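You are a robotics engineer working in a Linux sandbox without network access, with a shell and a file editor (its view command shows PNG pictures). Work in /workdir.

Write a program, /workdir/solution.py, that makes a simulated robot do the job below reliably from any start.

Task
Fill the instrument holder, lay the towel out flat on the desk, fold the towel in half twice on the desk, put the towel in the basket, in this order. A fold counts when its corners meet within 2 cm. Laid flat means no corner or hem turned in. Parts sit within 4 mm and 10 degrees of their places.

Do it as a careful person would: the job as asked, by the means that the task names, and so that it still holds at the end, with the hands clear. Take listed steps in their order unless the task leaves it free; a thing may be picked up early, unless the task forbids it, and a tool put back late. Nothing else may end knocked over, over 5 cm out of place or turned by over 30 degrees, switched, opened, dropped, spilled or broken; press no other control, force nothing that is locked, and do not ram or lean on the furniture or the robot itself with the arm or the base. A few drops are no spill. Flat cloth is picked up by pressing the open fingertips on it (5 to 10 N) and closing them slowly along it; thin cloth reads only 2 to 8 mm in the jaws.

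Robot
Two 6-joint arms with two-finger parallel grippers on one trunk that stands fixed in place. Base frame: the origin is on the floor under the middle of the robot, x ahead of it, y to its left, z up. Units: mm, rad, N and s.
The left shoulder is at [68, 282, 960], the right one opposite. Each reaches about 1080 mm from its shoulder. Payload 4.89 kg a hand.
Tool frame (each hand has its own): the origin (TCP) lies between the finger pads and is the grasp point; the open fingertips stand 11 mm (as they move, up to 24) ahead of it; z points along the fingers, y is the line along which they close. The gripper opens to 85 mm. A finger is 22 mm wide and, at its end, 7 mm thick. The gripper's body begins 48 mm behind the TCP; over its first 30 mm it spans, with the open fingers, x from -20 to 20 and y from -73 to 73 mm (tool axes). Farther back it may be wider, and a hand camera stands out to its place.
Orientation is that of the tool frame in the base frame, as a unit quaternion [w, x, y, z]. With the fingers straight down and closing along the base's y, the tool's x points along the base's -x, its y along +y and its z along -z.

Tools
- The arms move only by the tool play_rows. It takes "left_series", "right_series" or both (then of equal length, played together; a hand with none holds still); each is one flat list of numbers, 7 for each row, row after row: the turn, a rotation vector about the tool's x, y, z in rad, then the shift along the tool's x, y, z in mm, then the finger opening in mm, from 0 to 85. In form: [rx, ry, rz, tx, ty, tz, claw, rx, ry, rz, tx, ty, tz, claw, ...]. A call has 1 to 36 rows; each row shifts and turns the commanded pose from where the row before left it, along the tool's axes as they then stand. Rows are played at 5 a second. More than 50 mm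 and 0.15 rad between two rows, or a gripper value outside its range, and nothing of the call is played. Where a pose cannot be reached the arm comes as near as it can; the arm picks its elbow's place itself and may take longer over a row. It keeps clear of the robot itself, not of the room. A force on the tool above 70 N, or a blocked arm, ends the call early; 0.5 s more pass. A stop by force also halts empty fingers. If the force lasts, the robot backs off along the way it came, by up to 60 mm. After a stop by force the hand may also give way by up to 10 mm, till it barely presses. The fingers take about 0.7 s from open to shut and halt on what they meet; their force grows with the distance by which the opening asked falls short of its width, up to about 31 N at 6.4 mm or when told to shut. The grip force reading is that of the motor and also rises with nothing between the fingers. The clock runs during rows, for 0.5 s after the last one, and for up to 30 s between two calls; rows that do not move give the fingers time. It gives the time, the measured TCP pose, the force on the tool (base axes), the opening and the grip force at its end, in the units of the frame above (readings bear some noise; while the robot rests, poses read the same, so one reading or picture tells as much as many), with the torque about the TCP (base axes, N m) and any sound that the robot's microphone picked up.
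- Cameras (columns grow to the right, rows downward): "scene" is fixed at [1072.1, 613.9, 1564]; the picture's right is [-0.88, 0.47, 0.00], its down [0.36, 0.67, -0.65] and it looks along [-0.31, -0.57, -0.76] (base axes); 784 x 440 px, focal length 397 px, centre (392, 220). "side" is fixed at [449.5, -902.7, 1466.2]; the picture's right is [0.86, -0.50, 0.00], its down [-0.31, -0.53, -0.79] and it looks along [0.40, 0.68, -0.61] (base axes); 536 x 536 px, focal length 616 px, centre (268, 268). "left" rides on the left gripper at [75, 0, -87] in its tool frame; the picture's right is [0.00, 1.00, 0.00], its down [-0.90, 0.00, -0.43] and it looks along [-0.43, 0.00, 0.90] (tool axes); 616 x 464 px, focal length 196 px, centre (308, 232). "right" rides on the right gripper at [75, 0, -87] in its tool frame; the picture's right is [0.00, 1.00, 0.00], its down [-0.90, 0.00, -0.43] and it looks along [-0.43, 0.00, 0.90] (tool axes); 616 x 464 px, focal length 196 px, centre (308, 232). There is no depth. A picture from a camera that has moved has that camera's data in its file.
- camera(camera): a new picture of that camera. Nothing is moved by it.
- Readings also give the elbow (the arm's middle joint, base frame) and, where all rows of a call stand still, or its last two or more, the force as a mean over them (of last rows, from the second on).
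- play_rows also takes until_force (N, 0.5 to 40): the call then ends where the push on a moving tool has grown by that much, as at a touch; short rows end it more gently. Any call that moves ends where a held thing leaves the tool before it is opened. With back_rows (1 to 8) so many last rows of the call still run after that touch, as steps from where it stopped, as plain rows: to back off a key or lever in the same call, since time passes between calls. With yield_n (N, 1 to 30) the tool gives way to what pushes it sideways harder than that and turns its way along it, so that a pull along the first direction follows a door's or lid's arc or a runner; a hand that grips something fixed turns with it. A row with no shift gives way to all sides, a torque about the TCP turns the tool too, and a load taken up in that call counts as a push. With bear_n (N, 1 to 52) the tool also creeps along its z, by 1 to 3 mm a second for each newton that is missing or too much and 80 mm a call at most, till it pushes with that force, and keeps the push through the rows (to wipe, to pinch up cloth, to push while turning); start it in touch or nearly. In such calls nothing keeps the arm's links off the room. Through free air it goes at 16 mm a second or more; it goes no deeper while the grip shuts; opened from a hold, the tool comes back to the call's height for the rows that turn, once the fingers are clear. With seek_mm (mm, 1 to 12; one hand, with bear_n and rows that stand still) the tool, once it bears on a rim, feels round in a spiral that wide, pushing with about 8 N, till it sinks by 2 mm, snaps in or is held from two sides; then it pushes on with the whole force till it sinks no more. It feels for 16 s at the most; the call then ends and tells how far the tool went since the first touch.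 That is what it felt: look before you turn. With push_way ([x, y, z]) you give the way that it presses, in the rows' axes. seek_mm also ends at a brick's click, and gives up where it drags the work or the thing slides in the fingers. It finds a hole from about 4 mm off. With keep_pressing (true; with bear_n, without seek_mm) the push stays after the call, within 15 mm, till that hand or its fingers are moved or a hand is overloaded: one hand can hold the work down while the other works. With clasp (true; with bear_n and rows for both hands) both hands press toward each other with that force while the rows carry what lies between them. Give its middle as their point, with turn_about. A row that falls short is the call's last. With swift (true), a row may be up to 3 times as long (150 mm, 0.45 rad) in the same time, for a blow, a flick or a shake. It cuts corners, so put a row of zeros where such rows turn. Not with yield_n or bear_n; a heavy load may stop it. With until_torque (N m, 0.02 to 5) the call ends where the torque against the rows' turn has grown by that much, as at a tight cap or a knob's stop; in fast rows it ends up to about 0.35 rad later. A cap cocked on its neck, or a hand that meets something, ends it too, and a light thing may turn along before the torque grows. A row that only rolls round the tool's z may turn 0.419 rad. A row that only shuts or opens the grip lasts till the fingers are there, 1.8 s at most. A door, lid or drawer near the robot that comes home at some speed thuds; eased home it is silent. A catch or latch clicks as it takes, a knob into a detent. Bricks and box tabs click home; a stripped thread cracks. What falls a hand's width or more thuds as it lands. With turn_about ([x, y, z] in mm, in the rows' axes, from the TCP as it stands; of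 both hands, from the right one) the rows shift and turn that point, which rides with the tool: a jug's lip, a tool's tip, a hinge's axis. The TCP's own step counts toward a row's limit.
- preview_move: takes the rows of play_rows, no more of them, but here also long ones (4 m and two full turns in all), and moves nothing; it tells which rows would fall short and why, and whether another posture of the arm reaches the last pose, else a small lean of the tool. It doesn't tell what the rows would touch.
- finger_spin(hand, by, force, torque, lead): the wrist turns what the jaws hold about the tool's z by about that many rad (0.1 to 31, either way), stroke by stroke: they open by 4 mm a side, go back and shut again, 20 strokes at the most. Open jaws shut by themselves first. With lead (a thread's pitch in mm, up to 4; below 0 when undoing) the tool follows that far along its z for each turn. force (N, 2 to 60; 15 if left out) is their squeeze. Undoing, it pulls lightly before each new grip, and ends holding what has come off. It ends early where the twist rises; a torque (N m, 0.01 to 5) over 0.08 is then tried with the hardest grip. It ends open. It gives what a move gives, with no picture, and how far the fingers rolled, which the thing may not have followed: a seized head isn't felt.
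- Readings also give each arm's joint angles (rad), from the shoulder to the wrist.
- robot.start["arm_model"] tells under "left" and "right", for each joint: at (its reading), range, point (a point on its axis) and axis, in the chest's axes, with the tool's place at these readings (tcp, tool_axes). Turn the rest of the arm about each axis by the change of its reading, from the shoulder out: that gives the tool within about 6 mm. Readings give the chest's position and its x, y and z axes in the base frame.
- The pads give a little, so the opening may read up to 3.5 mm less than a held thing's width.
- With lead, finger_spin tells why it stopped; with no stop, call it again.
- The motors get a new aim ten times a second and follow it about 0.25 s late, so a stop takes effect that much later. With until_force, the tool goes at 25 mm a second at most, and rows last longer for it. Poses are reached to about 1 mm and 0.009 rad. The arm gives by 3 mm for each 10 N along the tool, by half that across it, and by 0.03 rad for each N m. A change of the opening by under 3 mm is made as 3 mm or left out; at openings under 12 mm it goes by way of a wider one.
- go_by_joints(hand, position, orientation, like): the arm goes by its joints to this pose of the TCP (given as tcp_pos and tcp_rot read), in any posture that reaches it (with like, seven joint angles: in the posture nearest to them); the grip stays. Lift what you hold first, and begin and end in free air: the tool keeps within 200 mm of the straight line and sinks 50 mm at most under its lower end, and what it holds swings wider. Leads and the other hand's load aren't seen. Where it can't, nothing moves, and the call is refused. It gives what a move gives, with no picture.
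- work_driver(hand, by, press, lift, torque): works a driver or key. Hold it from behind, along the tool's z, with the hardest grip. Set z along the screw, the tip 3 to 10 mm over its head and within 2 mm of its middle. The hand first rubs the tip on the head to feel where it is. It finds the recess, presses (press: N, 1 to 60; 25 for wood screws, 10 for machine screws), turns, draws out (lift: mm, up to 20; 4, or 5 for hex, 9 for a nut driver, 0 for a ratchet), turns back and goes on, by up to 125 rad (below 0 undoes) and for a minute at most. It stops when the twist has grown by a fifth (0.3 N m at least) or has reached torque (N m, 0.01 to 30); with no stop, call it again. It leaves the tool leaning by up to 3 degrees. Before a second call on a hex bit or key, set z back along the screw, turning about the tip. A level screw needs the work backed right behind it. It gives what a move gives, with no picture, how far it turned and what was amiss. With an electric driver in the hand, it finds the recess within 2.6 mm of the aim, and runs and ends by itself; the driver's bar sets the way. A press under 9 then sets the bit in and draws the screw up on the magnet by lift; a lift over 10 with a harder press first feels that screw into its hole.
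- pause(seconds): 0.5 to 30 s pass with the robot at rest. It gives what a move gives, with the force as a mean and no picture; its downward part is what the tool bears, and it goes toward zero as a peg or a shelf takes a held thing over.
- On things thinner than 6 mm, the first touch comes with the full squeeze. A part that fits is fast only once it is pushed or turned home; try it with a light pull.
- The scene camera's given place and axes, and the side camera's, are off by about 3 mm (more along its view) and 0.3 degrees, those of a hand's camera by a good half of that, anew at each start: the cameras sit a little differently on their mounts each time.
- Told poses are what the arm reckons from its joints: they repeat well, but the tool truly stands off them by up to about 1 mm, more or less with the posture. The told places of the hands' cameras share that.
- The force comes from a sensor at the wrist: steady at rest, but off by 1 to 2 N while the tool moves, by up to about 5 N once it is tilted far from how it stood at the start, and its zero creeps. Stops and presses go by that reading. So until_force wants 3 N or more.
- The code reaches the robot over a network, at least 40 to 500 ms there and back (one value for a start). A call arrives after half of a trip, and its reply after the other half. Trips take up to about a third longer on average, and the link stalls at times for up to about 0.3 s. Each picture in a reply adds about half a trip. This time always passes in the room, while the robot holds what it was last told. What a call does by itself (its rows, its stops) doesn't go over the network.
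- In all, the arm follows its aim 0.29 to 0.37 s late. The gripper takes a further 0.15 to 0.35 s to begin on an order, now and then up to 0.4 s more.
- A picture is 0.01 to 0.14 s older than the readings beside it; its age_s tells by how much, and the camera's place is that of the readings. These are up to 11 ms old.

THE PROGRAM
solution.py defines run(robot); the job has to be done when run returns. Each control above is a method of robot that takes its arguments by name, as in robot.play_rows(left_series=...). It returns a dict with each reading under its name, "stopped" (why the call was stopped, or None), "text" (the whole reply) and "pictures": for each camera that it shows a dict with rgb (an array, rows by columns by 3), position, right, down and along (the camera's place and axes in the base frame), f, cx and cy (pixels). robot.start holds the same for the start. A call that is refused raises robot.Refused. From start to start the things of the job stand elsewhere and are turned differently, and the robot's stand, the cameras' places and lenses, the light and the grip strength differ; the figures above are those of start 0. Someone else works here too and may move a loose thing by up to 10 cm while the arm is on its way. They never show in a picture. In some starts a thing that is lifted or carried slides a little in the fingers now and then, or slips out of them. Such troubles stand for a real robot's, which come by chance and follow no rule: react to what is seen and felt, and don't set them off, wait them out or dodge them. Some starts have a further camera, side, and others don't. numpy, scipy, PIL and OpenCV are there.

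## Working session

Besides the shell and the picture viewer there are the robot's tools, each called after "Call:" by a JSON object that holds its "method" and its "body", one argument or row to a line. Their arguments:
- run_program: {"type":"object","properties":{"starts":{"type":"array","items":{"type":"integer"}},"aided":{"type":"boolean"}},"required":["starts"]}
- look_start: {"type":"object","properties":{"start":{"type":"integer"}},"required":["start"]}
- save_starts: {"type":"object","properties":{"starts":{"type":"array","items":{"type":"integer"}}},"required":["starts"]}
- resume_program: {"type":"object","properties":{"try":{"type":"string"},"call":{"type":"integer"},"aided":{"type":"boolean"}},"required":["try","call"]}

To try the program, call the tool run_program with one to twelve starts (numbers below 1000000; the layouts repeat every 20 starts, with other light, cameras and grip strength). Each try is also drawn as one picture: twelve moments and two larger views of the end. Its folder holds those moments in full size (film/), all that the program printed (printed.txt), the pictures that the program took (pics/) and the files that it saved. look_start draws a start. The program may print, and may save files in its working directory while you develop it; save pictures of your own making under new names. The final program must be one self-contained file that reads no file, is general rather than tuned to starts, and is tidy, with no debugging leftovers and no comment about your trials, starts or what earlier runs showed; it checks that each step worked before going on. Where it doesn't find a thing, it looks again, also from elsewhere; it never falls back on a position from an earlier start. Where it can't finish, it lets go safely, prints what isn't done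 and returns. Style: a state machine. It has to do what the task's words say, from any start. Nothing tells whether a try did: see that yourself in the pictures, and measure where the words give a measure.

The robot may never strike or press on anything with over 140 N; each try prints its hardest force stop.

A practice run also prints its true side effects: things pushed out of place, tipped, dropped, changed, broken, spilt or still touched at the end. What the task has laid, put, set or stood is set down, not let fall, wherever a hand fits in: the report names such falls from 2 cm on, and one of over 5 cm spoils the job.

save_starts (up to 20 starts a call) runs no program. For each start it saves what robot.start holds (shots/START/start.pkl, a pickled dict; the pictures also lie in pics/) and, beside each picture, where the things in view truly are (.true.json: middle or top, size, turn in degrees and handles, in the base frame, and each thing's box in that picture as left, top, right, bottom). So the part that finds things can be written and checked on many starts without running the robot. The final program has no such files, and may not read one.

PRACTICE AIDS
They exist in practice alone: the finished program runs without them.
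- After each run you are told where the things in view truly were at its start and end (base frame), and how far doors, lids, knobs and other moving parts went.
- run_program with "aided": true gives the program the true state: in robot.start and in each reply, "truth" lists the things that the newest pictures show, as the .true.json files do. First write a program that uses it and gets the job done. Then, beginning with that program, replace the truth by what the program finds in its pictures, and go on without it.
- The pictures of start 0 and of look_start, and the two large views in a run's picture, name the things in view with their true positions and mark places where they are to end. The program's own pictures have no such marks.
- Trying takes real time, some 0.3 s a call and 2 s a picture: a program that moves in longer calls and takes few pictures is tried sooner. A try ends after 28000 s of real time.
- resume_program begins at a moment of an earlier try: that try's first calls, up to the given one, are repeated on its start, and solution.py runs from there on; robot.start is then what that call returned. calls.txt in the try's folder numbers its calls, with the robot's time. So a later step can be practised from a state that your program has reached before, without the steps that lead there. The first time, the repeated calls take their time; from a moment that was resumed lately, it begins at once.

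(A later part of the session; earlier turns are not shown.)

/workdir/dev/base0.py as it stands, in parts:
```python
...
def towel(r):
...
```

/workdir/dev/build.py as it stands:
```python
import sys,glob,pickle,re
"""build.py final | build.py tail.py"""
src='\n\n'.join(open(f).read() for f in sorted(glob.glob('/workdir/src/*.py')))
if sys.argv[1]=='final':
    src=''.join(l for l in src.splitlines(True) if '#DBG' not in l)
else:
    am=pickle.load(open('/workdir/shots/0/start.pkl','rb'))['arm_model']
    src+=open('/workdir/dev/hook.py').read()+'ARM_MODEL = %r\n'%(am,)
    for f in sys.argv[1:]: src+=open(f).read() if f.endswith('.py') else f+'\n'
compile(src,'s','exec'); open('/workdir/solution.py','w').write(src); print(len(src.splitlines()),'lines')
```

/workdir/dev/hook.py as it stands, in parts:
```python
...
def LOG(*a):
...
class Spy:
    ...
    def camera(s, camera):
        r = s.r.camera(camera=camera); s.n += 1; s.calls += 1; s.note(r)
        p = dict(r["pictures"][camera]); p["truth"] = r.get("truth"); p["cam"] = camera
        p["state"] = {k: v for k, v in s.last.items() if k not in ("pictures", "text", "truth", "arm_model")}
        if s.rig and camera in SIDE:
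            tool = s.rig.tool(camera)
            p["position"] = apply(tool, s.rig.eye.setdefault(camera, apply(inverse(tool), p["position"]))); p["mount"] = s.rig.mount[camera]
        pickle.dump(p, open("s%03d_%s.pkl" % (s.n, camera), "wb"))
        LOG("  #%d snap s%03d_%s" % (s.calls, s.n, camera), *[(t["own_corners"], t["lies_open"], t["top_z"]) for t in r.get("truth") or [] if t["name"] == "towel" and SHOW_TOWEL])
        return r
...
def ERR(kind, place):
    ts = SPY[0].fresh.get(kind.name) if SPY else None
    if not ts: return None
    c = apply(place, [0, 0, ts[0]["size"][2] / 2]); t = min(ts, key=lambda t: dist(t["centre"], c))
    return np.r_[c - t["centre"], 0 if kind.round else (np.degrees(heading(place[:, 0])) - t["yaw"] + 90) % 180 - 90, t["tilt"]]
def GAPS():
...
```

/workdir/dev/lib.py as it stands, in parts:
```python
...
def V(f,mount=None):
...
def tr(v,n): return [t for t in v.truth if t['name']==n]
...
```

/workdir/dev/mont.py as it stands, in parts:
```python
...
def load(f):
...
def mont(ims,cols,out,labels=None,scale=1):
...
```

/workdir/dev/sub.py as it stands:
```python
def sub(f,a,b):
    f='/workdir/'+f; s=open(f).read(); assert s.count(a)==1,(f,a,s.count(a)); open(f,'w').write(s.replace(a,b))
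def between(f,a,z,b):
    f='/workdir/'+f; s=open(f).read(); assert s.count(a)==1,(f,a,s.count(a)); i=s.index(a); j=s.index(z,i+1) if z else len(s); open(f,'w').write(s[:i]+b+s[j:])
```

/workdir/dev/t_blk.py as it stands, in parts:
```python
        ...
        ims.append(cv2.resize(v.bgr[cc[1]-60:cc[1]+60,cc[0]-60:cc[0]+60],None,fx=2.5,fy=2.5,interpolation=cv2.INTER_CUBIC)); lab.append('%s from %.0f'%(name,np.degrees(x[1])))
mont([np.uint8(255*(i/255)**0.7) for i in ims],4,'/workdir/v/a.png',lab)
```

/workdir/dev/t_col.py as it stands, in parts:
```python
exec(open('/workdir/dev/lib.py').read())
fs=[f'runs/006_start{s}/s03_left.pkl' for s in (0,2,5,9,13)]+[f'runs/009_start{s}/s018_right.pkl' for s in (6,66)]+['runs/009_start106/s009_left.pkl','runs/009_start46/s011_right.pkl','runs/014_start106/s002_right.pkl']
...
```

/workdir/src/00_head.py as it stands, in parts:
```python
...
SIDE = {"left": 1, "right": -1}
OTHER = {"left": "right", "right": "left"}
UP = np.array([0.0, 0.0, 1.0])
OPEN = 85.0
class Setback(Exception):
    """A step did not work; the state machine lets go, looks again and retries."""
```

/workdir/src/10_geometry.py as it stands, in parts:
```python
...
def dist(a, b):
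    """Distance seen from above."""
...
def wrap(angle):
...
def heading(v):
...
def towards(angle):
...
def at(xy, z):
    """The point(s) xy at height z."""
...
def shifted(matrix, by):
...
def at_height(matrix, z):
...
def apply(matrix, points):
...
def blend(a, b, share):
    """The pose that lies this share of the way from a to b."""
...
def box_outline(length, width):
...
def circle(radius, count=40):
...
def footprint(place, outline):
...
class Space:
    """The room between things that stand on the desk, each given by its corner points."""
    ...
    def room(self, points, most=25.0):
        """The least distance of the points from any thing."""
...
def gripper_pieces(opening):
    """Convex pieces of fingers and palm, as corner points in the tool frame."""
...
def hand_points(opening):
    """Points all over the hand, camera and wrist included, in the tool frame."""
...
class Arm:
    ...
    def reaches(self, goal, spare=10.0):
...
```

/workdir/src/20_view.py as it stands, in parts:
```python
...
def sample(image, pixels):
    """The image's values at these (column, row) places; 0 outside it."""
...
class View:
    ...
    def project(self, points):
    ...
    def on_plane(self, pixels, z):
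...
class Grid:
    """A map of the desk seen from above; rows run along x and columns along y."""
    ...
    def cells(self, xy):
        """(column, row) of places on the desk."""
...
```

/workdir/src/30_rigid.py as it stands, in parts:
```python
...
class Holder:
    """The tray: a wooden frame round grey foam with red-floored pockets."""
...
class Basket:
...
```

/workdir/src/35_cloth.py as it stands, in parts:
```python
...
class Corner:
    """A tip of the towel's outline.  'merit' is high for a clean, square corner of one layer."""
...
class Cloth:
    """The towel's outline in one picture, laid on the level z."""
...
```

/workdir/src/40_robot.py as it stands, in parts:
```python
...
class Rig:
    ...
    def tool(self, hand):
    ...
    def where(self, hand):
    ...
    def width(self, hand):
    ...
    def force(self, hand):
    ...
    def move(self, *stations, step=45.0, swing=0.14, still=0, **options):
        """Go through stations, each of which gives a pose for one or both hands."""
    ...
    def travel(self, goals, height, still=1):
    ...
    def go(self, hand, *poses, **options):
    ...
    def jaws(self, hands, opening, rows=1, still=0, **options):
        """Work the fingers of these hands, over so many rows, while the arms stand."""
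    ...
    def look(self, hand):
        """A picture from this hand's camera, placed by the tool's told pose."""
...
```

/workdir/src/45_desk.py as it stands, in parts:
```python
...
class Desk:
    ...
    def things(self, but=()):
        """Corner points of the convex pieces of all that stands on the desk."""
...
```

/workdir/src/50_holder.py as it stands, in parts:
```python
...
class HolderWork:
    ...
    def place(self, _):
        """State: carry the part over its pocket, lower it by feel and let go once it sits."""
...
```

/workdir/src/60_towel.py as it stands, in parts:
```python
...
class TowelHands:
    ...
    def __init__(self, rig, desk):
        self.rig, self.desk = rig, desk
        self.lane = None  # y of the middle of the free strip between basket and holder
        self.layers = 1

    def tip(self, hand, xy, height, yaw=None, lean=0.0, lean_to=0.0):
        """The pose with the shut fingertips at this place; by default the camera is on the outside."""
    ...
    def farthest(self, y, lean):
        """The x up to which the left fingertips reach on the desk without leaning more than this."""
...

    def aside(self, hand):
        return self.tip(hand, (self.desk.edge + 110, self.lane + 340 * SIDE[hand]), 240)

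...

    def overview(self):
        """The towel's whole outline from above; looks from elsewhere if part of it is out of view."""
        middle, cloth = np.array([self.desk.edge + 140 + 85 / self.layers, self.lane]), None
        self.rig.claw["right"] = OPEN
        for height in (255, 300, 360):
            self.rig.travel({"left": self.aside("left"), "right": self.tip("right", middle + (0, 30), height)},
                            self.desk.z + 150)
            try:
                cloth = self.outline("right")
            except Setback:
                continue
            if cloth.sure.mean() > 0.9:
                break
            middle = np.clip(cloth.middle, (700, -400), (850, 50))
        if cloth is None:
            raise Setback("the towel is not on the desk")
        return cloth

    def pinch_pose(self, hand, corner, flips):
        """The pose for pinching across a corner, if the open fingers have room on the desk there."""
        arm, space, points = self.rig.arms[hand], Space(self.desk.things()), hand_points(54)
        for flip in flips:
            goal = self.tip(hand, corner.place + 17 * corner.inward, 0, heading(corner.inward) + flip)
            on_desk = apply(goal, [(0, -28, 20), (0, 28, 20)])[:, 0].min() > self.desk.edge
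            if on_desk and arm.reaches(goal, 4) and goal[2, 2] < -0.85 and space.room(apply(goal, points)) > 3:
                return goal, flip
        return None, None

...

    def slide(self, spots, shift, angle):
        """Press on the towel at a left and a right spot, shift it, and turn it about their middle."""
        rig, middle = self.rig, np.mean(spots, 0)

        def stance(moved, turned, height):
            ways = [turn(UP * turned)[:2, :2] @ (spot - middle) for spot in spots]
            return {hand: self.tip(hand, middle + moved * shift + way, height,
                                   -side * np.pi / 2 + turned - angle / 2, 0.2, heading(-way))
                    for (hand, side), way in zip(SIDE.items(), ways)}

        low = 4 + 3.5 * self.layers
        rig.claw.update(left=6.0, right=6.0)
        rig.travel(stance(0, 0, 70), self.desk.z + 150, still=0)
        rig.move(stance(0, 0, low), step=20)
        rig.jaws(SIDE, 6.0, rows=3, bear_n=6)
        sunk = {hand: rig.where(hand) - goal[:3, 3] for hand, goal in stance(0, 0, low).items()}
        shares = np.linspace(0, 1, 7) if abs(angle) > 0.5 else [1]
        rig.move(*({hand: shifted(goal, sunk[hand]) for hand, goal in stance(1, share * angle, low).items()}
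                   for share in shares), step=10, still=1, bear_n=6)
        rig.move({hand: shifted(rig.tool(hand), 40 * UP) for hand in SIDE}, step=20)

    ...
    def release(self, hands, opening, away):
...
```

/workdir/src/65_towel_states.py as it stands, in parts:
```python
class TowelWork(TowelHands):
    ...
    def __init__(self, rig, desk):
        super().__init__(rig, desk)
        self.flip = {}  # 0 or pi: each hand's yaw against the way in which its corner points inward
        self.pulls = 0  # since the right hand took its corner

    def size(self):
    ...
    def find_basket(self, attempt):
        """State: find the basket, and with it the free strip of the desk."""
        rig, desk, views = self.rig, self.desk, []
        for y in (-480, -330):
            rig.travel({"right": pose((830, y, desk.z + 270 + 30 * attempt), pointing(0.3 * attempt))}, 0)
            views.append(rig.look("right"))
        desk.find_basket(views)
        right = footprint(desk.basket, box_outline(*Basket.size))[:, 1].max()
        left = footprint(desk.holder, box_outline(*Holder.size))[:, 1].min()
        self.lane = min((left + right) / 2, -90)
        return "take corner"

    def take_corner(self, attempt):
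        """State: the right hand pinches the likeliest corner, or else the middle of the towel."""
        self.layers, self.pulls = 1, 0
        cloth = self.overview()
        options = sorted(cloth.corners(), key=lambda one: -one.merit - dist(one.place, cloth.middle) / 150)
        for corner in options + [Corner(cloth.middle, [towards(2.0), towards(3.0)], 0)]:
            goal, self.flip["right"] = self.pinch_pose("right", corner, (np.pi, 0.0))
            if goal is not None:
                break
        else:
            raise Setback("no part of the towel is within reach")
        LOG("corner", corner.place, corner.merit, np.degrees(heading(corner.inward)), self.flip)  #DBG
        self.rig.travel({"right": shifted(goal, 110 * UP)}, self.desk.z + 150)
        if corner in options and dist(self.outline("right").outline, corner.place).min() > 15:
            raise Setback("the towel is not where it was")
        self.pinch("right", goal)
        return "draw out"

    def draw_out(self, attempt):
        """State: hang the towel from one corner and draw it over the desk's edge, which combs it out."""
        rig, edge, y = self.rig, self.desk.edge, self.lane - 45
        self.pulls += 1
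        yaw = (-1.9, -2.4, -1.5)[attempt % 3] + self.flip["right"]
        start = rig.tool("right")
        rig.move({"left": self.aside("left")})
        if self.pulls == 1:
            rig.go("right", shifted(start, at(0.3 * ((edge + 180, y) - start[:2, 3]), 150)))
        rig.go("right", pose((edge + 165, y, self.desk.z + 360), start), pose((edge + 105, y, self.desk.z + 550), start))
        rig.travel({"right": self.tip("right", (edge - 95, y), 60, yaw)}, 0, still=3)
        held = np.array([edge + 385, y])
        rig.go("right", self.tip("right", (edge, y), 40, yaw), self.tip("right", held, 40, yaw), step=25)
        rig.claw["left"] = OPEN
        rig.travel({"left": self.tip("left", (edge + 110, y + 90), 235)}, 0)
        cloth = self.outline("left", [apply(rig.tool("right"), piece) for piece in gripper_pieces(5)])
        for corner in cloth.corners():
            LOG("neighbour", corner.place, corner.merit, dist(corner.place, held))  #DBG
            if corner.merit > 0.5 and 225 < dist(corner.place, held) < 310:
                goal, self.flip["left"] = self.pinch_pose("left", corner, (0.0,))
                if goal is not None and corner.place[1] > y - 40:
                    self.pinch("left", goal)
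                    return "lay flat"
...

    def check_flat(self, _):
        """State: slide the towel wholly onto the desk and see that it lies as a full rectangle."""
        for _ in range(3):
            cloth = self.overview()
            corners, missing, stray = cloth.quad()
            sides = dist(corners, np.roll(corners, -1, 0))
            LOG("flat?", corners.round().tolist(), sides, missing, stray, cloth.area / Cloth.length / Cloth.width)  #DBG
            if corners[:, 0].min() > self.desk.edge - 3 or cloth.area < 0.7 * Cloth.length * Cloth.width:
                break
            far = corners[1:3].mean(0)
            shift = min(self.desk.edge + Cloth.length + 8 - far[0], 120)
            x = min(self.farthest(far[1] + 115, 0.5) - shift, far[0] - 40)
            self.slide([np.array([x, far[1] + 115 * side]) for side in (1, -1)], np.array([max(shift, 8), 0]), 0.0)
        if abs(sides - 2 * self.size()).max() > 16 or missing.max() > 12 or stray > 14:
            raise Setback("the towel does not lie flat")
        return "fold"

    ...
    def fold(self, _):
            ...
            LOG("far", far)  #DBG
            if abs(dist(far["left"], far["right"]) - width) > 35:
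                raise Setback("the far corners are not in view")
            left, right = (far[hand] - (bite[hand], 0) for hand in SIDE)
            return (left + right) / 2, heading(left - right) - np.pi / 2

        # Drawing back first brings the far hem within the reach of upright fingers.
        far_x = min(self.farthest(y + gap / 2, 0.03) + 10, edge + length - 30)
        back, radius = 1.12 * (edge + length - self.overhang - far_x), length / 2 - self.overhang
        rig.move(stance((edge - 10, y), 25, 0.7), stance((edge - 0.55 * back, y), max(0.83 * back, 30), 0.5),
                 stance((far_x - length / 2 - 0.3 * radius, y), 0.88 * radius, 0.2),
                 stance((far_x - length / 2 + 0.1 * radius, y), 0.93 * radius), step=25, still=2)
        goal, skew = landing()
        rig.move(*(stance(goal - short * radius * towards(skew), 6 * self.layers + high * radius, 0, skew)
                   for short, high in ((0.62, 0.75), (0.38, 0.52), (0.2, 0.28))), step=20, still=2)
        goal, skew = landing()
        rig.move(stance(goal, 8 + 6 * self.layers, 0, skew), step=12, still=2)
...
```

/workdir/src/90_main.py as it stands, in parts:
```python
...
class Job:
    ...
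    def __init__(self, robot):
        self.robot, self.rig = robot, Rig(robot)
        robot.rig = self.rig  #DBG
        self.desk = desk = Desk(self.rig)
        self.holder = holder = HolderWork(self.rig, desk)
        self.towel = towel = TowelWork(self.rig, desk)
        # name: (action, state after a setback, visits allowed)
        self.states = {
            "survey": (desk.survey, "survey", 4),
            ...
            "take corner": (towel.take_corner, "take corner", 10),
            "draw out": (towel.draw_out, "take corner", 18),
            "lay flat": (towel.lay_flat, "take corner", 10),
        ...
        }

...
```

```bash
cd /workdir/dev && python3 - <<'E'
from sub import *
sub('dev/hook.py',"0 if kind.round else","0 if len(kind.turns) > 2 else")
E
cat > pics.py <<'E'
"""pics.py 'regex of log line following the snap' cols scale mode dirs..."""
exec(open('/workdir/dev/lib.py').read())
import re
pat,cols,step,mode=sys.argv[1],int(sys.argv[2]),float(sys.argv[3]),sys.argv[4]; ims=[];lab=[]
for d in sys.argv[5:]:
    last=None
    for l in open(d+'/log.txt'):
        m=re.search(r'snap (\S+)',l)
        if m: last=m.group(1)
        elif last and re.search(pat,l):
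            v=V(f'{d}/{last}.pkl'); C=np.array(tr(v,'towel')[0]['own_corners']) if tr(v,'towel') else np.zeros((0,3))
            if mode=='raw': im=cv2.resize(v.bgr,None,fx=1/step,fy=1/step,interpolation=cv2.INTER_AREA); px=v.project(C)/step
            else:
                b=[float(x) for x in mode.split(',')]; g=Grid(b[:2],b[2:],step); im=np.ascontiguousarray(sample(v.bgr,v.project(at(g.xy,745)))[::-1,::-1])
                px=np.array(im.shape[1::-1])-1-g.cells(v.on_plane(v.project(C),745))
            im=np.uint8(255*(im/255)**0.75)
            for i,p in enumerate(px): cv2.circle(im,tuple(int(x) for x in p),2,(255,255,0),-1); cv2.putText(im,str(i),(int(p[0])+3,int(p[1])-3),0,0.4,(255,255,0),1)
            ims.append(im); lab.append(d.split('start')[-1]+' '+last[:4]); last=None
mont(ims,cols,'/workdir/v/a.png',lab)
E
python3 pics.py '^neighbour|^corner' 10 3 480,-380,1040,80 ../runs/017_start{6,26,46,10}; cd ../runs; for s in 6 26 46 10; do echo == $s; grep "^corner\|^pinched\|^spread\|PRINT\|^flat" 017_start$s/log.txt | cut -c1-130 | sed "s/{.*//" | tr '\n' '|'; done; grep -A40 "STATE fold" 017_start26/log.txt | grep -v "^  #" | cut -c1-220;  grep "^folded\|^release" 017_start26/log.txt
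```

```text
== 6
corner [897.3 -73.9] 0.52 165.3 |pinched right 6.5 [881.9 -69.1 764.1]|corner [1047.8 -202.6] 1.0 176.72 |pinched right 5.1 [1023.5 -202.4  767.1]|corner [1020.4 -189.5] 0.17 -172.68 |pinched right 3.2 [ 999. -194.  766.]|corner [1002.9 -186.7] 0.2 -166.55 |pinched right 4.0 [ 983.  -191.   765.3]|== 26
corner [877.2 -36.8] 0.45 -108.66 |pinched right 8.7 [871.4 -53.2 764.1]|corner [1062.9 -201.7] 0.0 -174.93 |pinched right 3.0 [1038.8 -206.6  766.3]|corner [616.6 -55.9] 0.85 -73.97 |pinched right 4.6 [622.1 -72.3 766.8]|pinched left 3.4 [749.1 -91.6 768.4]|spread 261.8 stopped in row 14 (left hand): the force on the tool changed by as much as was asked; the commanded pose now lies on |flat? [[570.0, -274.0], [1002.0, -286.0], [1017.0, -1.0], [571.0, 21.0]] [431.9 285.5 446.2 295.4] [8.7 3.9 3.1 9.8] 17.02 0.92|flat? [[596.0, -271.0], [1045.0, -290.0], [1057.0, -3.0], [603.0, 25.0]] [449.2 287.5 455.5 296.3] [0.8 0.9 2.9 2.8] 12.53 0.97|== 46
corner [894.7 -75.5] 0.51 166.09 |pinched right 6.8 [878.1 -71.5 767.6]|corner [1048.4 -183.8] 0.36 -159.42 |pinched right 3.2 [1025.  -191.   766.6]|corner [ 985.2 -238.5] 0.28 155.51 |pinched right 3.6 [ 968.4 -232.9  764.7]|pinched left 6.8 [729.  -99.  769.9]|spread 292.9 None [-1.2 -2.6 -1. ] [-0.3  1.9  0. ]|corner [1011.  -211.1] 0.01 177.93 |pinched right 3.6 [ 991.3 -213.   765.9]|pinched left 6.8 [753.  -65.8 768. ]|== 10
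corner [ 971.5 -113.6] 0.77 174.6 |pinched right 4.4 [ 952.3 -114.2  765.1]|corner [ 769.2 -102.7] 0.97 -70.43 |pinched right 7.6 [ 775.5 -118.7  766.6]|pinched left 8.4 [748.9 -99.3 768. ]|spread 261.6 stopped in row 13 (right hand): the force on the tool changed by as much as was asked; the commanded pose now lies on|flat? [[1027.0, -310.0], [1020.0, -292.0], [836.0, 72.0], [794.0, -3.0]] [ 19.6 408.1  86.3 385.8] [27.2  8.1  7.4  3.6] 139.75 0.|PRINT check flat: the towel does not lie flat|corner [833.7  66.1] 0.58 -65.34 |pinched right 0.0 [841.2  50.  797.4]|PRINT take corner: the right hand pinched no cloth|corner [834.   67.7] 0.96 -70.86 |pinched right 4.0 [840.3  52.1 766.5]|corner [ 998.9 -183.6] 0.21 178.51 |pinched right 4.8 [ 978.9 -184.8  765.2]|pinched left 4.8 [790.6 -50.1 765.9]|STATE fold 0 273.6
square [[596.0, -271.0], [1044.0, -291.0], [1057.0, -3.0], [603.0, 25.0]]
square [[578.0, -277.0], [1034.0, -291.0], [1034.0, 9.0], [581.0, 14.0]]
square [[573.0, -279.0], [1029.0, -289.0], [1027.0, 10.0], [573.0, 12.0]]
clamped 1 [2.7, 3.0]
far {'left': array([903.2,  10.4]), 'right': array([ 900.9, -282.9])}
far {'left': array([900.5,  12.4]), 'right': array([ 899. , -283.5])}
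release at [ 879.5 -135.6] -0.0 {'left': np.float64(20.39285747882218), 'right': np.float64(20.135040266072792)} [878.8 -11.3 777.6] [ 878.2 -258.9  778.4]
release at [ 879.5 -135.6] -0.0 {'left': np.float64(20.39285747882218), 'right': np.float64(20.135040266072792)} [878.8 -11.3 777.6] [ 878.2 -258.9  778.4]
```

View /workdir/v/a.png

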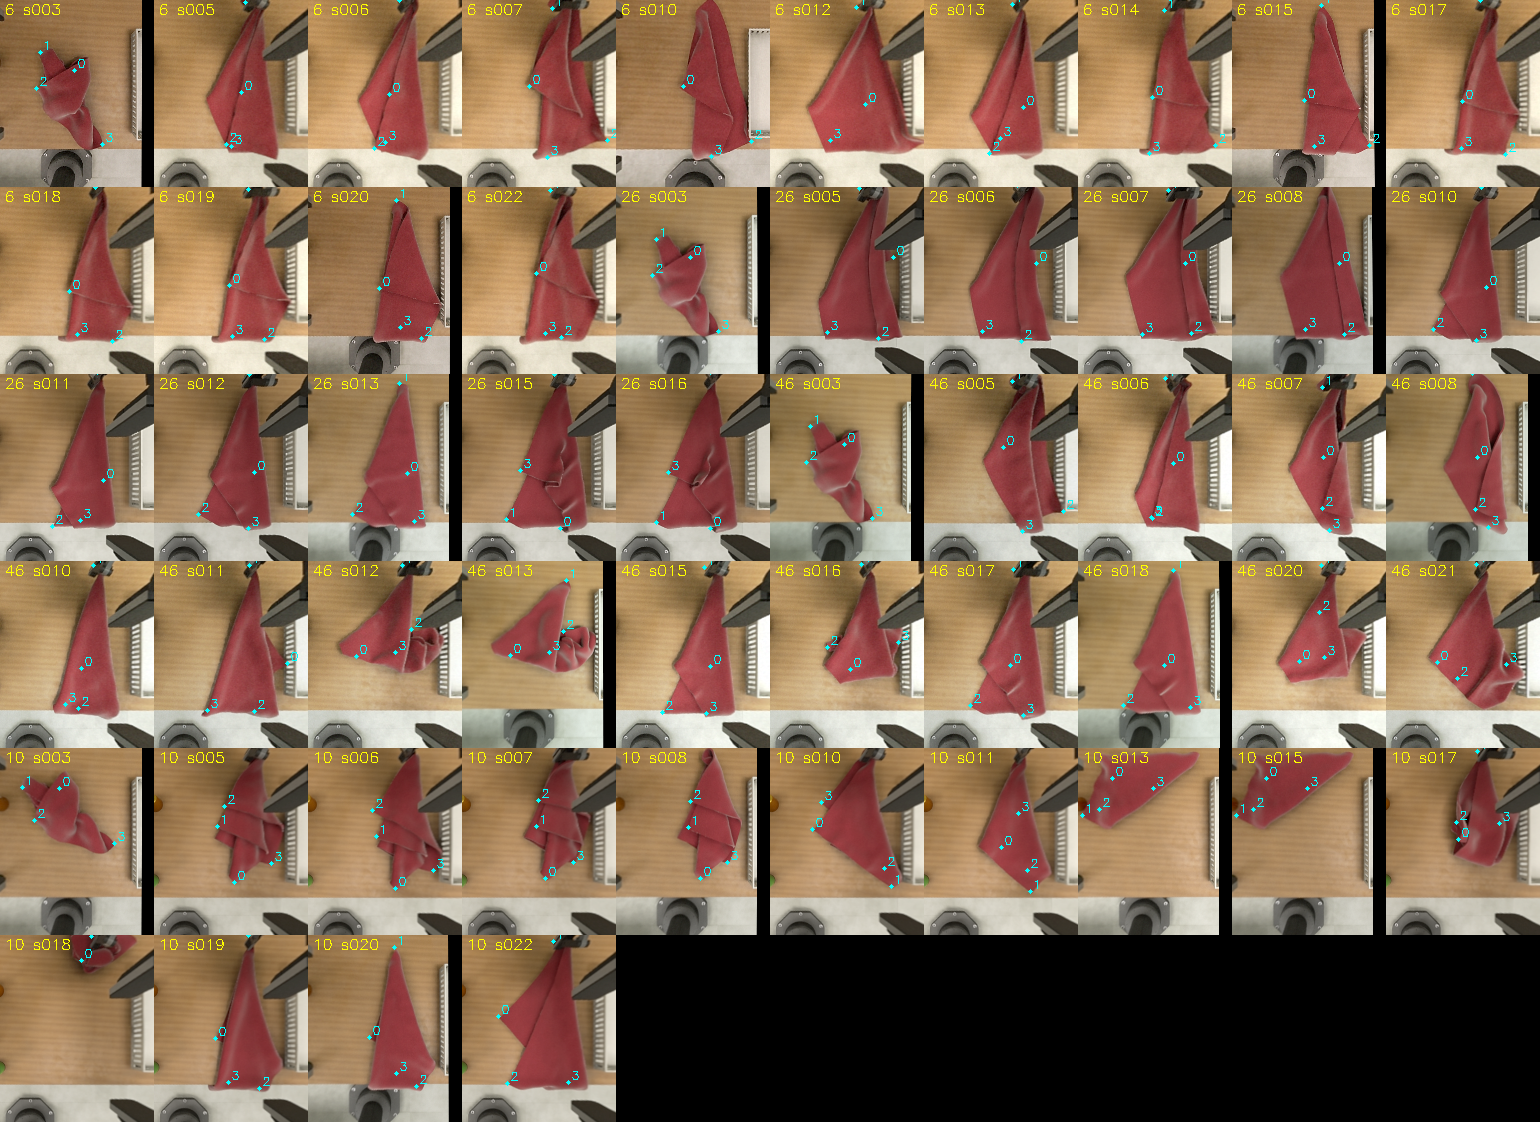

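```bash
cd /workdir/dev
python3 - <<'E'
from sub import *
between('src/65_towel_states.py','    def take_corner(','    def check_flat(','''    def take_corner(self, attempt):
        """State: the right hand pinches the likeliest corner, or else the middle of the towel."""
        self.layers, self.holding = 1, "right"
        cloth = self.overview()
        corners = sorted(cloth.corners(), key=lambda one: -one.merit - dist(one.place, cloth.middle) / 70)
        self.pinch("right", corners + [Corner(cloth.middle, [towards(2.0), towards(3.0)], 0)])
        return "take tail"

    def take_tail(self, _):
        """State: one hand hangs the towel up and trails it; the other pinches the end, a true corner."""
        rig, holding, free = self.rig, self.holding, OTHER[self.holding]
        side, x = SIDE[holding], self.desk.edge + 110
        yaw = -side * np.pi / 2 + self.flip[holding]
        start = rig.tool(holding)
        rig.travel({free: self.aside(free, 520)}, self.desk.z + 150)
        rig.go(holding, shifted(start, at(0.3 * ((x + 60, self.lane) - start[:2, 3]), 150)))
        rig.travel({holding: self.tip(holding, (x + 50, self.lane + 60 * side), 330, yaw)}, 0, still=0)
        rig.go(holding, self.tip(holding, (x, self.lane + 60 * side), 560, yaw),
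               self.tip(holding, (x, -130 * side), 560, yaw), step=30, still=4)
        rig.go(holding, self.tip(holding, (x, 240 * side), 160, yaw),
               self.tip(holding, (x, 280 * side), 210, yaw), step=25)
        rig.claw[free] = OPEN
        rig.travel({free: self.tip(free, (x, -20 * side), 200)}, 0)
        corners = self.outline(free).corners()
        self.pinch(free, sorted(corners, key=lambda corner: side * corner.place[1])[:2])
        return "take neighbour"

    def stretch(self, y, height, inward, most):
        """Hang the towel beyond the desk's edge and part the hands until it is taut; returns the gap."""
        rig, x = self.rig, self.desk.edge - 105

        def stance(height, gap):
            return {hand: self.tip(hand, (x, y + side * gap / 2), height, self.flip[hand] - side * inward)
                    for hand, side in SIDE.items()}

        def apart():
            return np.linalg.norm(apply(rig.tool("left"), 24 * UP) - apply(rig.tool("right"), 24 * UP))

        hung = stance(height, min(apart(), most - 50) - 30)
        up = {hand: at_height(blend(rig.tool(hand), hung[hand], 0.1), self.desk.z + 220) for hand in SIDE}
        rig.move(up, step=30)
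        rig.travel(hung, self.desk.z + height, still=4)
        taut = rig.move(stance(height, most), step=3, until_force=4)
        LOG("spread", apart(), bool(taut), rig.force("left"), rig.force("right"), rig.width("left"), rig.width("right"))  #DBG
        gap = apart()
        rig.move(stance(70, gap), still=3)
        return gap

    def take_neighbour(self, _):
        """State: drawn onto the desk by a diagonal, the towel shows its other corners; take one."""
        rig, edge = self.rig, self.desk.edge
        left = np.array([edge + 165, self.bounds[0] + 480])
        gap = self.stretch(left[1] - 230, 400, 1.7, 540)
        yaws = {hand: self.flip[hand] - side * 1.7 for hand, side in SIDE.items()}
        right = left + gap * towards(-1.12)
        rig.move({"left": self.tip("left", (edge - 20, left[1]), 60, yaws["left"]),
                  "right": self.tip("right", (edge - 20, left[1]) + gap * towards(-1.4), 60, yaws["right"])},
                 {"left": self.tip("left", left, 85, yaws["left"]),
                  "right": self.tip("right", right, 70, yaws["right"])}, step=25)
        rig.go("right", self.tip("right", right + (-10, 25), 16, yaws["right"]), step=20)
        self.release(["right"], 40, (0, 0, 70))
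        rig.claw["right"] = OPEN
        rig.travel({"right": self.tip("right", (edge + 70, left[1] - 260), 190)}, 0)
        for _ in range(2):
            corners = self.outline("right").corners()
            LOG("neighbour", [(c.place.round().tolist(), round(c.merit, 2), round(dist(c.place, left))) for c in corners])  #DBG
            corners = [corner for corner in corners if corner.merit > 0.3 and corner.place[0] > edge + 3
                       and 200 < dist(corner.place, left) < 310]
            if corners:
                self.pinch("right", corners)
                return "lay flat"
            rig.go("left", shifted(rig.tool("left"), (15, 0, 45)), step=15, still=1)
        if self.holding == "left":
            raise Setback("the towel's next corner does not show")
        self.holding = "left"
        return "take tail"

    def lay_flat(self, _):
        """State: hang the towel by a short side and draw it over the desk's edge, which combs it out."""
        rig, edge = self.rig, self.desk.edge
        gap = self.stretch(self.lane, 490, 2.36, 300)

        def stance(x, height):
            return {hand: self.tip(hand, (x, self.lane + side * gap / 2), height, self.flip[hand] - side * 2.36)
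                    for hand, side in SIDE.items()}

        end = min(self.farthest(self.lane + gap / 2, 0.5), edge + Cloth.length - 22)
        rig.move(stance(edge, 50), stance(end - 180, 50), stance(end - 120, 45), stance(end - 60, 32),
                 stance(end, 14), step=25, still=2)
        self.release(SIDE, 35, (-10, 0, 60))
        return "check flat"

''')
sub('src/65_towel_states.py','''        self.flip = {}  # 0 or pi: each hand's yaw against the way in which its corner points inward
        self.pulls = 0  # since the right hand took its corner
''','''        self.holding = "right"  # the hand from which the towel is hung up next
''')
between('src/65_towel_states.py',"        right = footprint(desk.basket",'        return "take corner"','''        self.bounds = (footprint(desk.basket, box_outline(*Basket.size))[:, 1].max(),
                       footprint(desk.holder, box_outline(*Holder.size))[:, 1].min())
        self.lane = min(np.mean(self.bounds), -90)
''')
sub('src/60_towel.py',"        self.lane = None  # y of the middle of the free strip between basket and holder\n","        self.bounds = self.lane = None  # y of the sides and middle of the strip between basket and holder\n        self.flip = {}  # 0 or pi: each hand's yaw against the way in which its corner points inward\n")
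between('src/60_towel.py',"    def aside(","    def overview",'''    def aside(self, hand, by=340):
        return self.tip(hand, (self.desk.edge + 90, np.clip(self.lane + by * SIDE[hand], -500, 400)), 240)

    def outline(self, hand):
        other = self.rig.tool(OTHER[hand])
        fingers = [apply(other, piece) for piece in gripper_pieces(5) if other[2, 3] < self.desk.z + 250]
        return Cloth(self.rig.look(hand), self.desk.z + 1 + 3 * self.layers, self.desk.things() + fingers)

''')
between('src/60_towel.py',"    def pinch_pose(","    def slide(",'''    def pinch_poses(self, hand, corners):
        """Poses for pinching across these corners where the open fingers have room on the desk."""
        arm, space, points = self.rig.arms[hand], Space(self.desk.things()), hand_points(54)
        for corner, flip in itertools.product(corners, (0.0, np.pi)):
            yaw = wrap(heading(corner.inward) + flip)
            goal = self.tip(hand, corner.place + 17 * corner.inward, 0, yaw)
            on_desk = apply(goal, [(0, -28, 20), (0, 28, 20)])[:, 0].min() > self.desk.edge - 4
            if (on_desk and arm.reaches(goal, 4) and goal[2, 2] < -0.85 and -2.7 < SIDE[hand] * yaw < 0.9
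                    and space.room(apply(goal, points)) > 3):
                LOG("corner", hand, corner.place, corner.merit, np.degrees(heading(corner.inward)), flip)  #DBG
                yield goal, flip

    def pinch(self, hand, corners):
        """Press the open fingertips on the first corner that they can take, and shut them along it."""
        rig = self.rig
        goal, self.flip[hand] = next(self.pinch_poses(hand, corners), (None, 0.0))
        if goal is None:
            raise Setback("the %s hand cannot get at the towel" % hand)
        rig.claw[hand] = 54.0
        rig.travel({hand: shifted(goal, 40 * UP)}, self.desk.z + 150)
        rig.go(hand, shifted(goal, -20 * UP), step=5, until_force=4)
        rig.jaws([hand], 0.0, rows=5, still=2, bear_n=6)
        LOG("pinched", hand, rig.width(hand), rig.where(hand))  #DBG
        if rig.width(hand) < 1:
            raise Setback("the %s hand pinched no cloth" % hand)

''')
sub('src/90_main.py','''            "draw out": (towel.draw_out, "take corner", 18),''','''            "take tail": (towel.take_tail, "take corner", 16),
            "take neighbour": (towel.take_neighbour, "take corner", 16),''')
sub('src/65_towel_states.py',"1.12 * (edge","1.2 * (edge")
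E
python3 build.py 'LIMIT, TOWEL_ONLY = 330, (6, 10)'
```

```text
1722 lines
```

Call:
{"method": "run_program", "body": {
  "starts": [6,26,46,10,30,3,8],
  "aided": true
}}

```text
start 6: the program ran to its end; ended at 356 s after 116 calls; force stops 0; side effects: trap towel is still touched; picture: runs/018_start6/film.png
truly, at the start (base frame, mm): instrument holder middle [908.0, 352.0, 751.0], turned 17.0 degrees; tone block middle [703.0, 457.0, 758.0], turned -16.0 degrees; cowbell middle [732.0, 333.0, 755.0], turned -97.0 degrees; pitch pipe middle [852.0, 105.0, 752.0], turned 155.0 degrees; hand bell middle [734.0, 156.0, 786.0], turned 105.0 degrees; tube shaker middle [647.0, 198.0, 775.0], turned 69.0 degrees; tube shaker middle [664.0, 104.0, 775.0], turned 94.0 degrees; towel middle [769.0, -125.0, 764.0], its own corners [[826.0, -143.0, 743.0], [880.0, -45.0, 749.0], [773.0, -32.0, 746.0], [612.0, -228.0, 757.0]], 24% lying open; desk top [940.0, -50.0, 740.0], turned -90.0 degrees; basket top [790.0, -420.0, 744.0], turned -90.0 degrees; basket middle [790.0, -420.0, 760.0], turned -90.0 degrees
truly, at the end (base frame, mm): instrument holder middle [908.0, 352.0, 751.0], turned 17.0 degrees; tone block middle [703.0, 457.0, 758.0], turned -16.0 degrees; cowbell middle [732.0, 333.0, 755.0], turned -97.0 degrees; pitch pipe middle [852.0, 105.0, 752.0], turned 155.0 degrees; hand bell middle [733.0, 113.0, 786.0], turned 142.0 degrees; tube shaker middle [645.0, 200.0, 775.0], turned 76.0 degrees; tube shaker middle [723.0, 76.0, 758.0], turned -84.0 degrees; towel middle [717.0, -71.0, 807.0], its own corners [[642.0, -209.0, 743.0], [702.0, -290.0, 949.0], [653.0, -53.0, 743.0], [741.0, 155.0, 741.0]], 27% lying open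; desk top [940.0, -50.0, 740.0], turned -90.0 degrees; basket top [790.0, -420.0, 744.0], turned -90.0 degrees; basket middle [790.0, -420.0, 760.0], turned -90.0 degrees; leaflet middle [1164.0, 251.0, 873.0], turned -93.0 degrees
take neighbour: the towel's next corner does not show
check flat: the towel does not lie flat

start 26: the program ran to its end; ended at 341 s after 120 calls; force stops 0; side effects: none; picture: runs/018_start26/film.png
truly, at the start (base frame, mm): instrument holder middle [908.0, 353.0, 751.0], turned 17.0 degrees; tone block middle [703.0, 458.0, 758.0], turned -16.0 degrees; cowbell middle [732.0, 333.0, 755.0], turned -97.0 degrees; pitch pipe middle [852.0, 105.0, 752.0], turned 155.0 degrees; hand bell middle [734.0, 156.0, 786.0], turned 105.0 degrees; tube shaker middle [647.0, 198.0, 775.0], turned 69.0 degrees; tube shaker middle [664.0, 104.0, 775.0], turned 94.0 degrees; towel middle [769.0, -125.0, 764.0], its own corners [[826.0, -143.0, 743.0], [880.0, -45.0, 749.0], [773.0, -32.0, 746.0], [612.0, -227.0, 757.0]], 24% lying open; desk top [940.0, -50.0, 740.0], turned -90.0 degrees; basket top [790.0, -420.0, 744.0], turned -90.0 degrees; basket middle [790.0, -420.0, 760.0], turned -90.0 degrees
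truly, at the end (base frame, mm): instrument holder middle [908.0, 353.0, 751.0], turned 17.0 degrees; tone block middle [703.0, 458.0, 758.0], turned -16.0 degrees; cowbell middle [732.0, 333.0, 755.0], turned -97.0 degrees; pitch pipe middle [852.0, 105.0, 752.0], turned 155.0 degrees; hand bell middle [722.0, 163.0, 786.0], turned -159.0 degrees; tube shaker middle [647.0, 198.0, 775.0], turned 69.0 degrees; tube shaker middle [711.0, 116.0, 758.0], turned 91.0 degrees; towel middle [826.0, -144.0, 744.0], its own corners [[586.0, -19.0, 742.0], [630.0, -314.0, 743.0], [1076.0, -244.0, 748.0], [1043.0, -2.0, 745.0]], 91% lying open; desk top [940.0, -50.0, 740.0], turned -90.0 degrees; basket top [790.0, -420.0, 744.0], turned -90.0 degrees; leaflet middle [1164.0, 252.0, 873.0], turned -93.0 degrees; basket middle [790.0, -420.0, 760.0], turned -90.0 degrees
take neighbour: the towel's next corner does not show
check flat: the towel does not lie flat

start 46: the program ran to its end; ended at 330 s after 168 calls; force stops 0; side effects: none; picture: runs/018_start46/film.png
truly, at the start (base frame, mm): instrument holder middle [908.0, 352.0, 751.0], turned 17.0 degrees; tone block middle [703.0, 457.0, 758.0], turned -16.0 degrees; cowbell middle [732.0, 333.0, 755.0], turned -97.0 degrees; pitch pipe middle [852.0, 105.0, 752.0], turned 155.0 degrees; hand bell middle [734.0, 156.0, 786.0], turned 105.0 degrees; tube shaker middle [647.0, 198.0, 775.0], turned 69.0 degrees; tube shaker middle [664.0, 104.0, 775.0], turned 94.0 degrees; towel middle [769.0, -125.0, 764.0], its own corners [[826.0, -143.0, 743.0], [880.0, -45.0, 749.0], [773.0, -32.0, 746.0], [612.0, -228.0, 757.0]], 24% lying open; desk top [940.0, -50.0, 740.0], turned -90.0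 degrees; basket top [790.0, -420.0, 744.0], turned -90.0 degrees; basket middle [790.0, -420.0, 760.0], turned -90.0 degrees
truly, at the end (base frame, mm): instrument holder middle [908.0, 352.0, 751.0], turned 17.0 degrees; tone block middle [703.0, 457.0, 758.0], turned -16.0 degrees; cowbell middle [732.0, 333.0, 755.0], turned -97.0 degrees; pitch pipe middle [852.0, 105.0, 752.0], turned 155.0 degrees; hand bell middle [709.0, 156.0, 786.0], turned 175.0 degrees; tube shaker middle [654.0, 201.0, 775.0], turned 80.0 degrees; tube shaker middle [650.0, 147.0, 758.0], turned 72.0 degrees; towel middle [710.0, -105.0, 750.0], its own corners [[769.0, 161.0, 743.0], [650.0, -68.0, 743.0], [651.0, -245.0, 806.0], [680.0, -234.0, 743.0]], 48% lying open; desk top [940.0, -50.0, 740.0], turned -90.0 degrees; basket top [790.0, -420.0, 744.0], turned -90.0 degrees; leaflet middle [1164.0, 251.0, 873.0], turned -93.0 degrees
take neighbour: the towel's next corner does not show
take tail: the left hand pinched no cloth
take corner: the right hand pinched no cloth
take corner: the right hand pinched no cloth
take corner: the right hand pinched no cloth
take corner: the right hand pinched no cloth
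take corner: the right hand pinched no cloth
take corner: the right hand pinched no cloth
take corner: the right hand pinched no cloth

start 10: the program ran to its end; ended at 349 s after 123 calls; force stops 0; side effects: none; picture: runs/018_start10/film.png
truly, at the start (base frame, mm): instrument holder middle [919.0, 296.0, 751.0], turned 0.0 degrees; tone block middle [654.0, 326.0, 758.0], turned -88.0 degrees; cowbell middle [746.0, 462.0, 755.0], turned -171.0 degrees; pitch pipe middle [747.0, 148.0, 752.0], turned -108.0 degrees; hand bell middle [874.0, 78.0, 786.0], turned 58.0 degrees; tube shaker middle [671.0, 184.0, 775.0], turned 18.0 degrees; tube shaker middle [644.0, 83.0, 775.0], turned -31.0 degrees; towel middle [855.0, -108.0, 764.0], its own corners [[917.0, -99.0, 743.0], [919.0, 10.0, 746.0], [822.0, -23.0, 745.0], [752.0, -265.0, 747.0]], 24% lying open; desk top [940.0, -50.0, 740.0], turned -90.0 degrees; basket top [790.0, -420.0, 744.0], turned -90.0 degrees; basket middle [790.0, -420.0, 760.0], turned -90.0 degrees
truly, at the end (base frame, mm): instrument holder middle [919.0, 296.0, 751.0], turned 0.0 degrees; tone block middle [654.0, 326.0, 758.0], turned -88.0 degrees; cowbell middle [746.0, 462.0, 755.0], turned -171.0 degrees; pitch pipe middle [750.0, 142.0, 755.0], turned -67.0 degrees; hand bell middle [874.0, 78.0, 786.0], turned 58.0 degrees; tube shaker middle [677.0, 186.0, 775.0], turned 26.0 degrees; tube shaker middle [710.0, 87.0, 758.0], turned 31.0 degrees; towel middle [713.0, -101.0, 753.0], its own corners [[678.0, -85.0, 743.0], [739.0, 146.0, 742.0], [728.0, -178.0, 743.0], [670.0, -284.0, 778.0]], 43% lying open; desk top [940.0, -50.0, 740.0], turned -90.0 degrees; basket top [790.0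, -420.0, 744.0], turned -90.0 degrees; basket middle [790.0, -420.0, 760.0], turned -90.0 degrees; leaflet middle [1160.0, 192.0, 873.0], turned -89.0 degrees
take tail: the left hand pinched no cloth
take tail: the left hand pinched no cloth
check flat: the towel does not lie flat
take neighbour: a move ended early: stopped in row 7 (left hand): the held thing left the tool; the commanded pose is now the measured one

start 30: the program ran to its end; ended at 332 s after 135 calls; force stops 0; side effects: tk shaker1 on the floor; trap towel is still touched; picture: runs/018_start30/film.png
truly, at the start (base frame, mm): instrument holder middle [919.0, 296.0, 751.0], turned 0.0 degrees; tone block middle [654.0, 326.0, 758.0], turned -88.0 degrees; cowbell middle [746.0, 462.0, 755.0], turned -171.0 degrees; pitch pipe middle [747.0, 148.0, 752.0], turned -108.0 degrees; hand bell middle [874.0, 78.0, 786.0], turned 58.0 degrees; tube shaker middle [671.0, 184.0, 775.0], turned 18.0 degrees; tube shaker middle [644.0, 83.0, 775.0], turned -31.0 degrees; towel middle [855.0, -108.0, 764.0], its own corners [[917.0, -99.0, 743.0], [919.0, 10.0, 746.0], [822.0, -23.0, 745.0], [752.0, -265.0, 747.0]], 24% lying open; desk top [940.0, -50.0, 740.0], turned -90.0 degrees; basket top [790.0, -420.0, 744.0], turned -90.0 degrees; basket middle [790.0, -420.0, 760.0], turned -90.0 degrees
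truly, at the end (base frame, mm): instrument holder middle [919.0, 296.0, 751.0], turned 0.0 degrees; tone block middle [654.0, 326.0, 758.0], turned -88.0 degrees; cowbell middle [746.0, 462.0, 755.0], turned -171.0 degrees; pitch pipe middle [748.0, 148.0, 752.0], turned -108.0 degrees; hand bell middle [874.0, 78.0, 786.0], turned 58.0 degrees; tube shaker middle [450.0, 151.0, 18.0], turned 89.0 degrees; tube shaker middle [685.0, 59.0, 758.0], turned 122.0 degrees; towel middle [853.0, -159.0, 744.0], its own corners [[604.0, -66.0, 759.0], [675.0, -312.0, 782.0], [1016.0, -245.0, 748.0], [1035.0, 26.0, 743.0]], 89% lying open; desk top [940.0, -50.0, 740.0], turned -90.0 degrees; basket top [790.0, -420.0, 744.0], turned -90.0 degrees; basket middle [790.0, -420.0, 760.0], turned -90.0 degrees
take tail: the left hand pinched no cloth
take corner: the right hand pinched no cloth
take corner: the right hand pinched no cloth
take corner: the right hand pinched no cloth
take corner: the right hand pinched no cloth
take corner: the right hand pinched no cloth
check flat: the towel does not lie flat

start 3: the program ran to its end; ended at 341 s after 145 calls; force stops 0; side effects: none; picture: runs/018_start3/film.png
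truly, at the start (base frame, mm): instrument holder middle [925.0, 287.0, 751.0], turned -86.0 degrees; tone block middle [659.0, 267.0, 758.0], turned -108.0 degrees; cowbell middle [753.0, 386.0, 755.0], turned 134.0 degrees; pitch pipe middle [862.0, 100.0, 752.0], turned 142.0 degrees; hand bell middle [643.0, -83.0, 786.0], turned 28.0 degrees; tube shaker middle [661.0, 166.0, 775.0], turned 170.0 degrees; tube shaker middle [649.0, 77.0, 775.0], turned -165.0 degrees; towel middle [803.0, -158.0, 762.0], its own corners [[861.0, -176.0, 743.0], [916.0, -77.0, 749.0], [807.0, -72.0, 748.0], [652.0, -269.0, 755.0]], 23% lying open; desk top [940.0, -100.0, 740.0], turned -90.0 degrees; basket top [790.0, -470.0, 744.0], turned -90.0 degrees; basket middle [790.0, -470.0, 760.0], turned -90.0 degrees
truly, at the end (base frame, mm): instrument holder middle [925.0, 287.0, 751.0], turned -86.0 degrees; tone block middle [984.0, 330.0, 764.0], turned -86.0 degrees; cowbell middle [861.0, 338.0, 761.0], turned -86.0 degrees; pitch pipe middle [871.0, 228.0, 758.0], turned 144.0 degrees; hand bell middle [926.0, 313.0, 792.0], turned 62.0 degrees; tube shaker middle [995.0, 225.0, 781.0], turned 177.0 degrees; tube shaker middle [933.0, 222.0, 781.0], turned -162.0 degrees; towel middle [866.0, -80.0, 748.0], its own corners [[698.0, -87.0, 753.0], [619.0, -150.0, 743.0], [1023.0, -241.0, 762.0], [995.0, 8.0, 792.0]], 60% lying open; desk top [940.0, -100.0, 740.0], turned -90.0 degrees; basket top [790.0, -470.0, 744.0], turned -90.0 degrees; leaflet middle [1172.0, 265.0, 873.0], turned -89.0 degrees; basket middle [790.0, -470.0, 760.0], turned -90.0 degrees

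start 8: the program ran to its end; ended at 338 s after 180 calls; force stops 0; side effects: trap towel is still touched; picture: runs/018_start8/film.png
truly, at the start (base frame, mm): instrument holder middle [918.0, 191.0, 751.0], turned 110.0 degrees; tone block middle [644.0, 302.0, 758.0], turned 86.0 degrees; cowbell middle [817.0, 432.0, 755.0], turned -76.0 degrees; pitch pipe middle [711.0, 159.0, 752.0], turned 148.0 degrees; hand bell middle [695.0, -45.0, 786.0], turned -36.0 degrees; tube shaker middle [726.0, 286.0, 775.0], turned 65.0 degrees; tube shaker middle [721.0, 61.0, 775.0], turned -135.0 degrees; towel middle [833.0, -146.0, 764.0], its own corners [[897.0, -139.0, 743.0], [902.0, -29.0, 748.0], [796.0, -63.0, 743.0], [720.0, -301.0, 748.0]], 24% lying open; desk top [940.0, -100.0, 740.0], turned -90.0 degrees; basket top [790.0, -470.0, 744.0], turned -90.0 degrees; basket middle [790.0, -470.0, 760.0], turned -90.0 degrees
truly, at the end (base frame, mm): instrument holder middle [920.0, 192.0, 751.0], turned 111.0 degrees; tone block middle [876.0, 133.0, 764.0], turned 111.0 degrees; cowbell middle [995.0, 161.0, 761.0], turned 111.0 degrees; pitch pipe middle [953.0, 265.0, 758.0], turned 178.0 degrees; hand bell middle [925.0, 167.0, 792.0], turned -17.0 degrees; tube shaker middle [835.0, 230.0, 781.0], turned 55.0 degrees; tube shaker middle [893.0, 251.0, 781.0], turned -129.0 degrees; towel middle [698.0, -112.0, 794.0], its own corners [[743.0, -32.0, 743.0], [703.0, 111.0, 760.0], [642.0, -140.0, 755.0], [705.0, -299.0, 963.0]], 30% lying open; desk top [940.0, -100.0, 740.0], turned -90.0 degrees; basket top [790.0, -470.0, 744.0], turned -90.0 degrees; basket middle [790.0, -470.0, 760.0], turned -90.0 degrees
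place part: the cowbell does not go into its pocket
```

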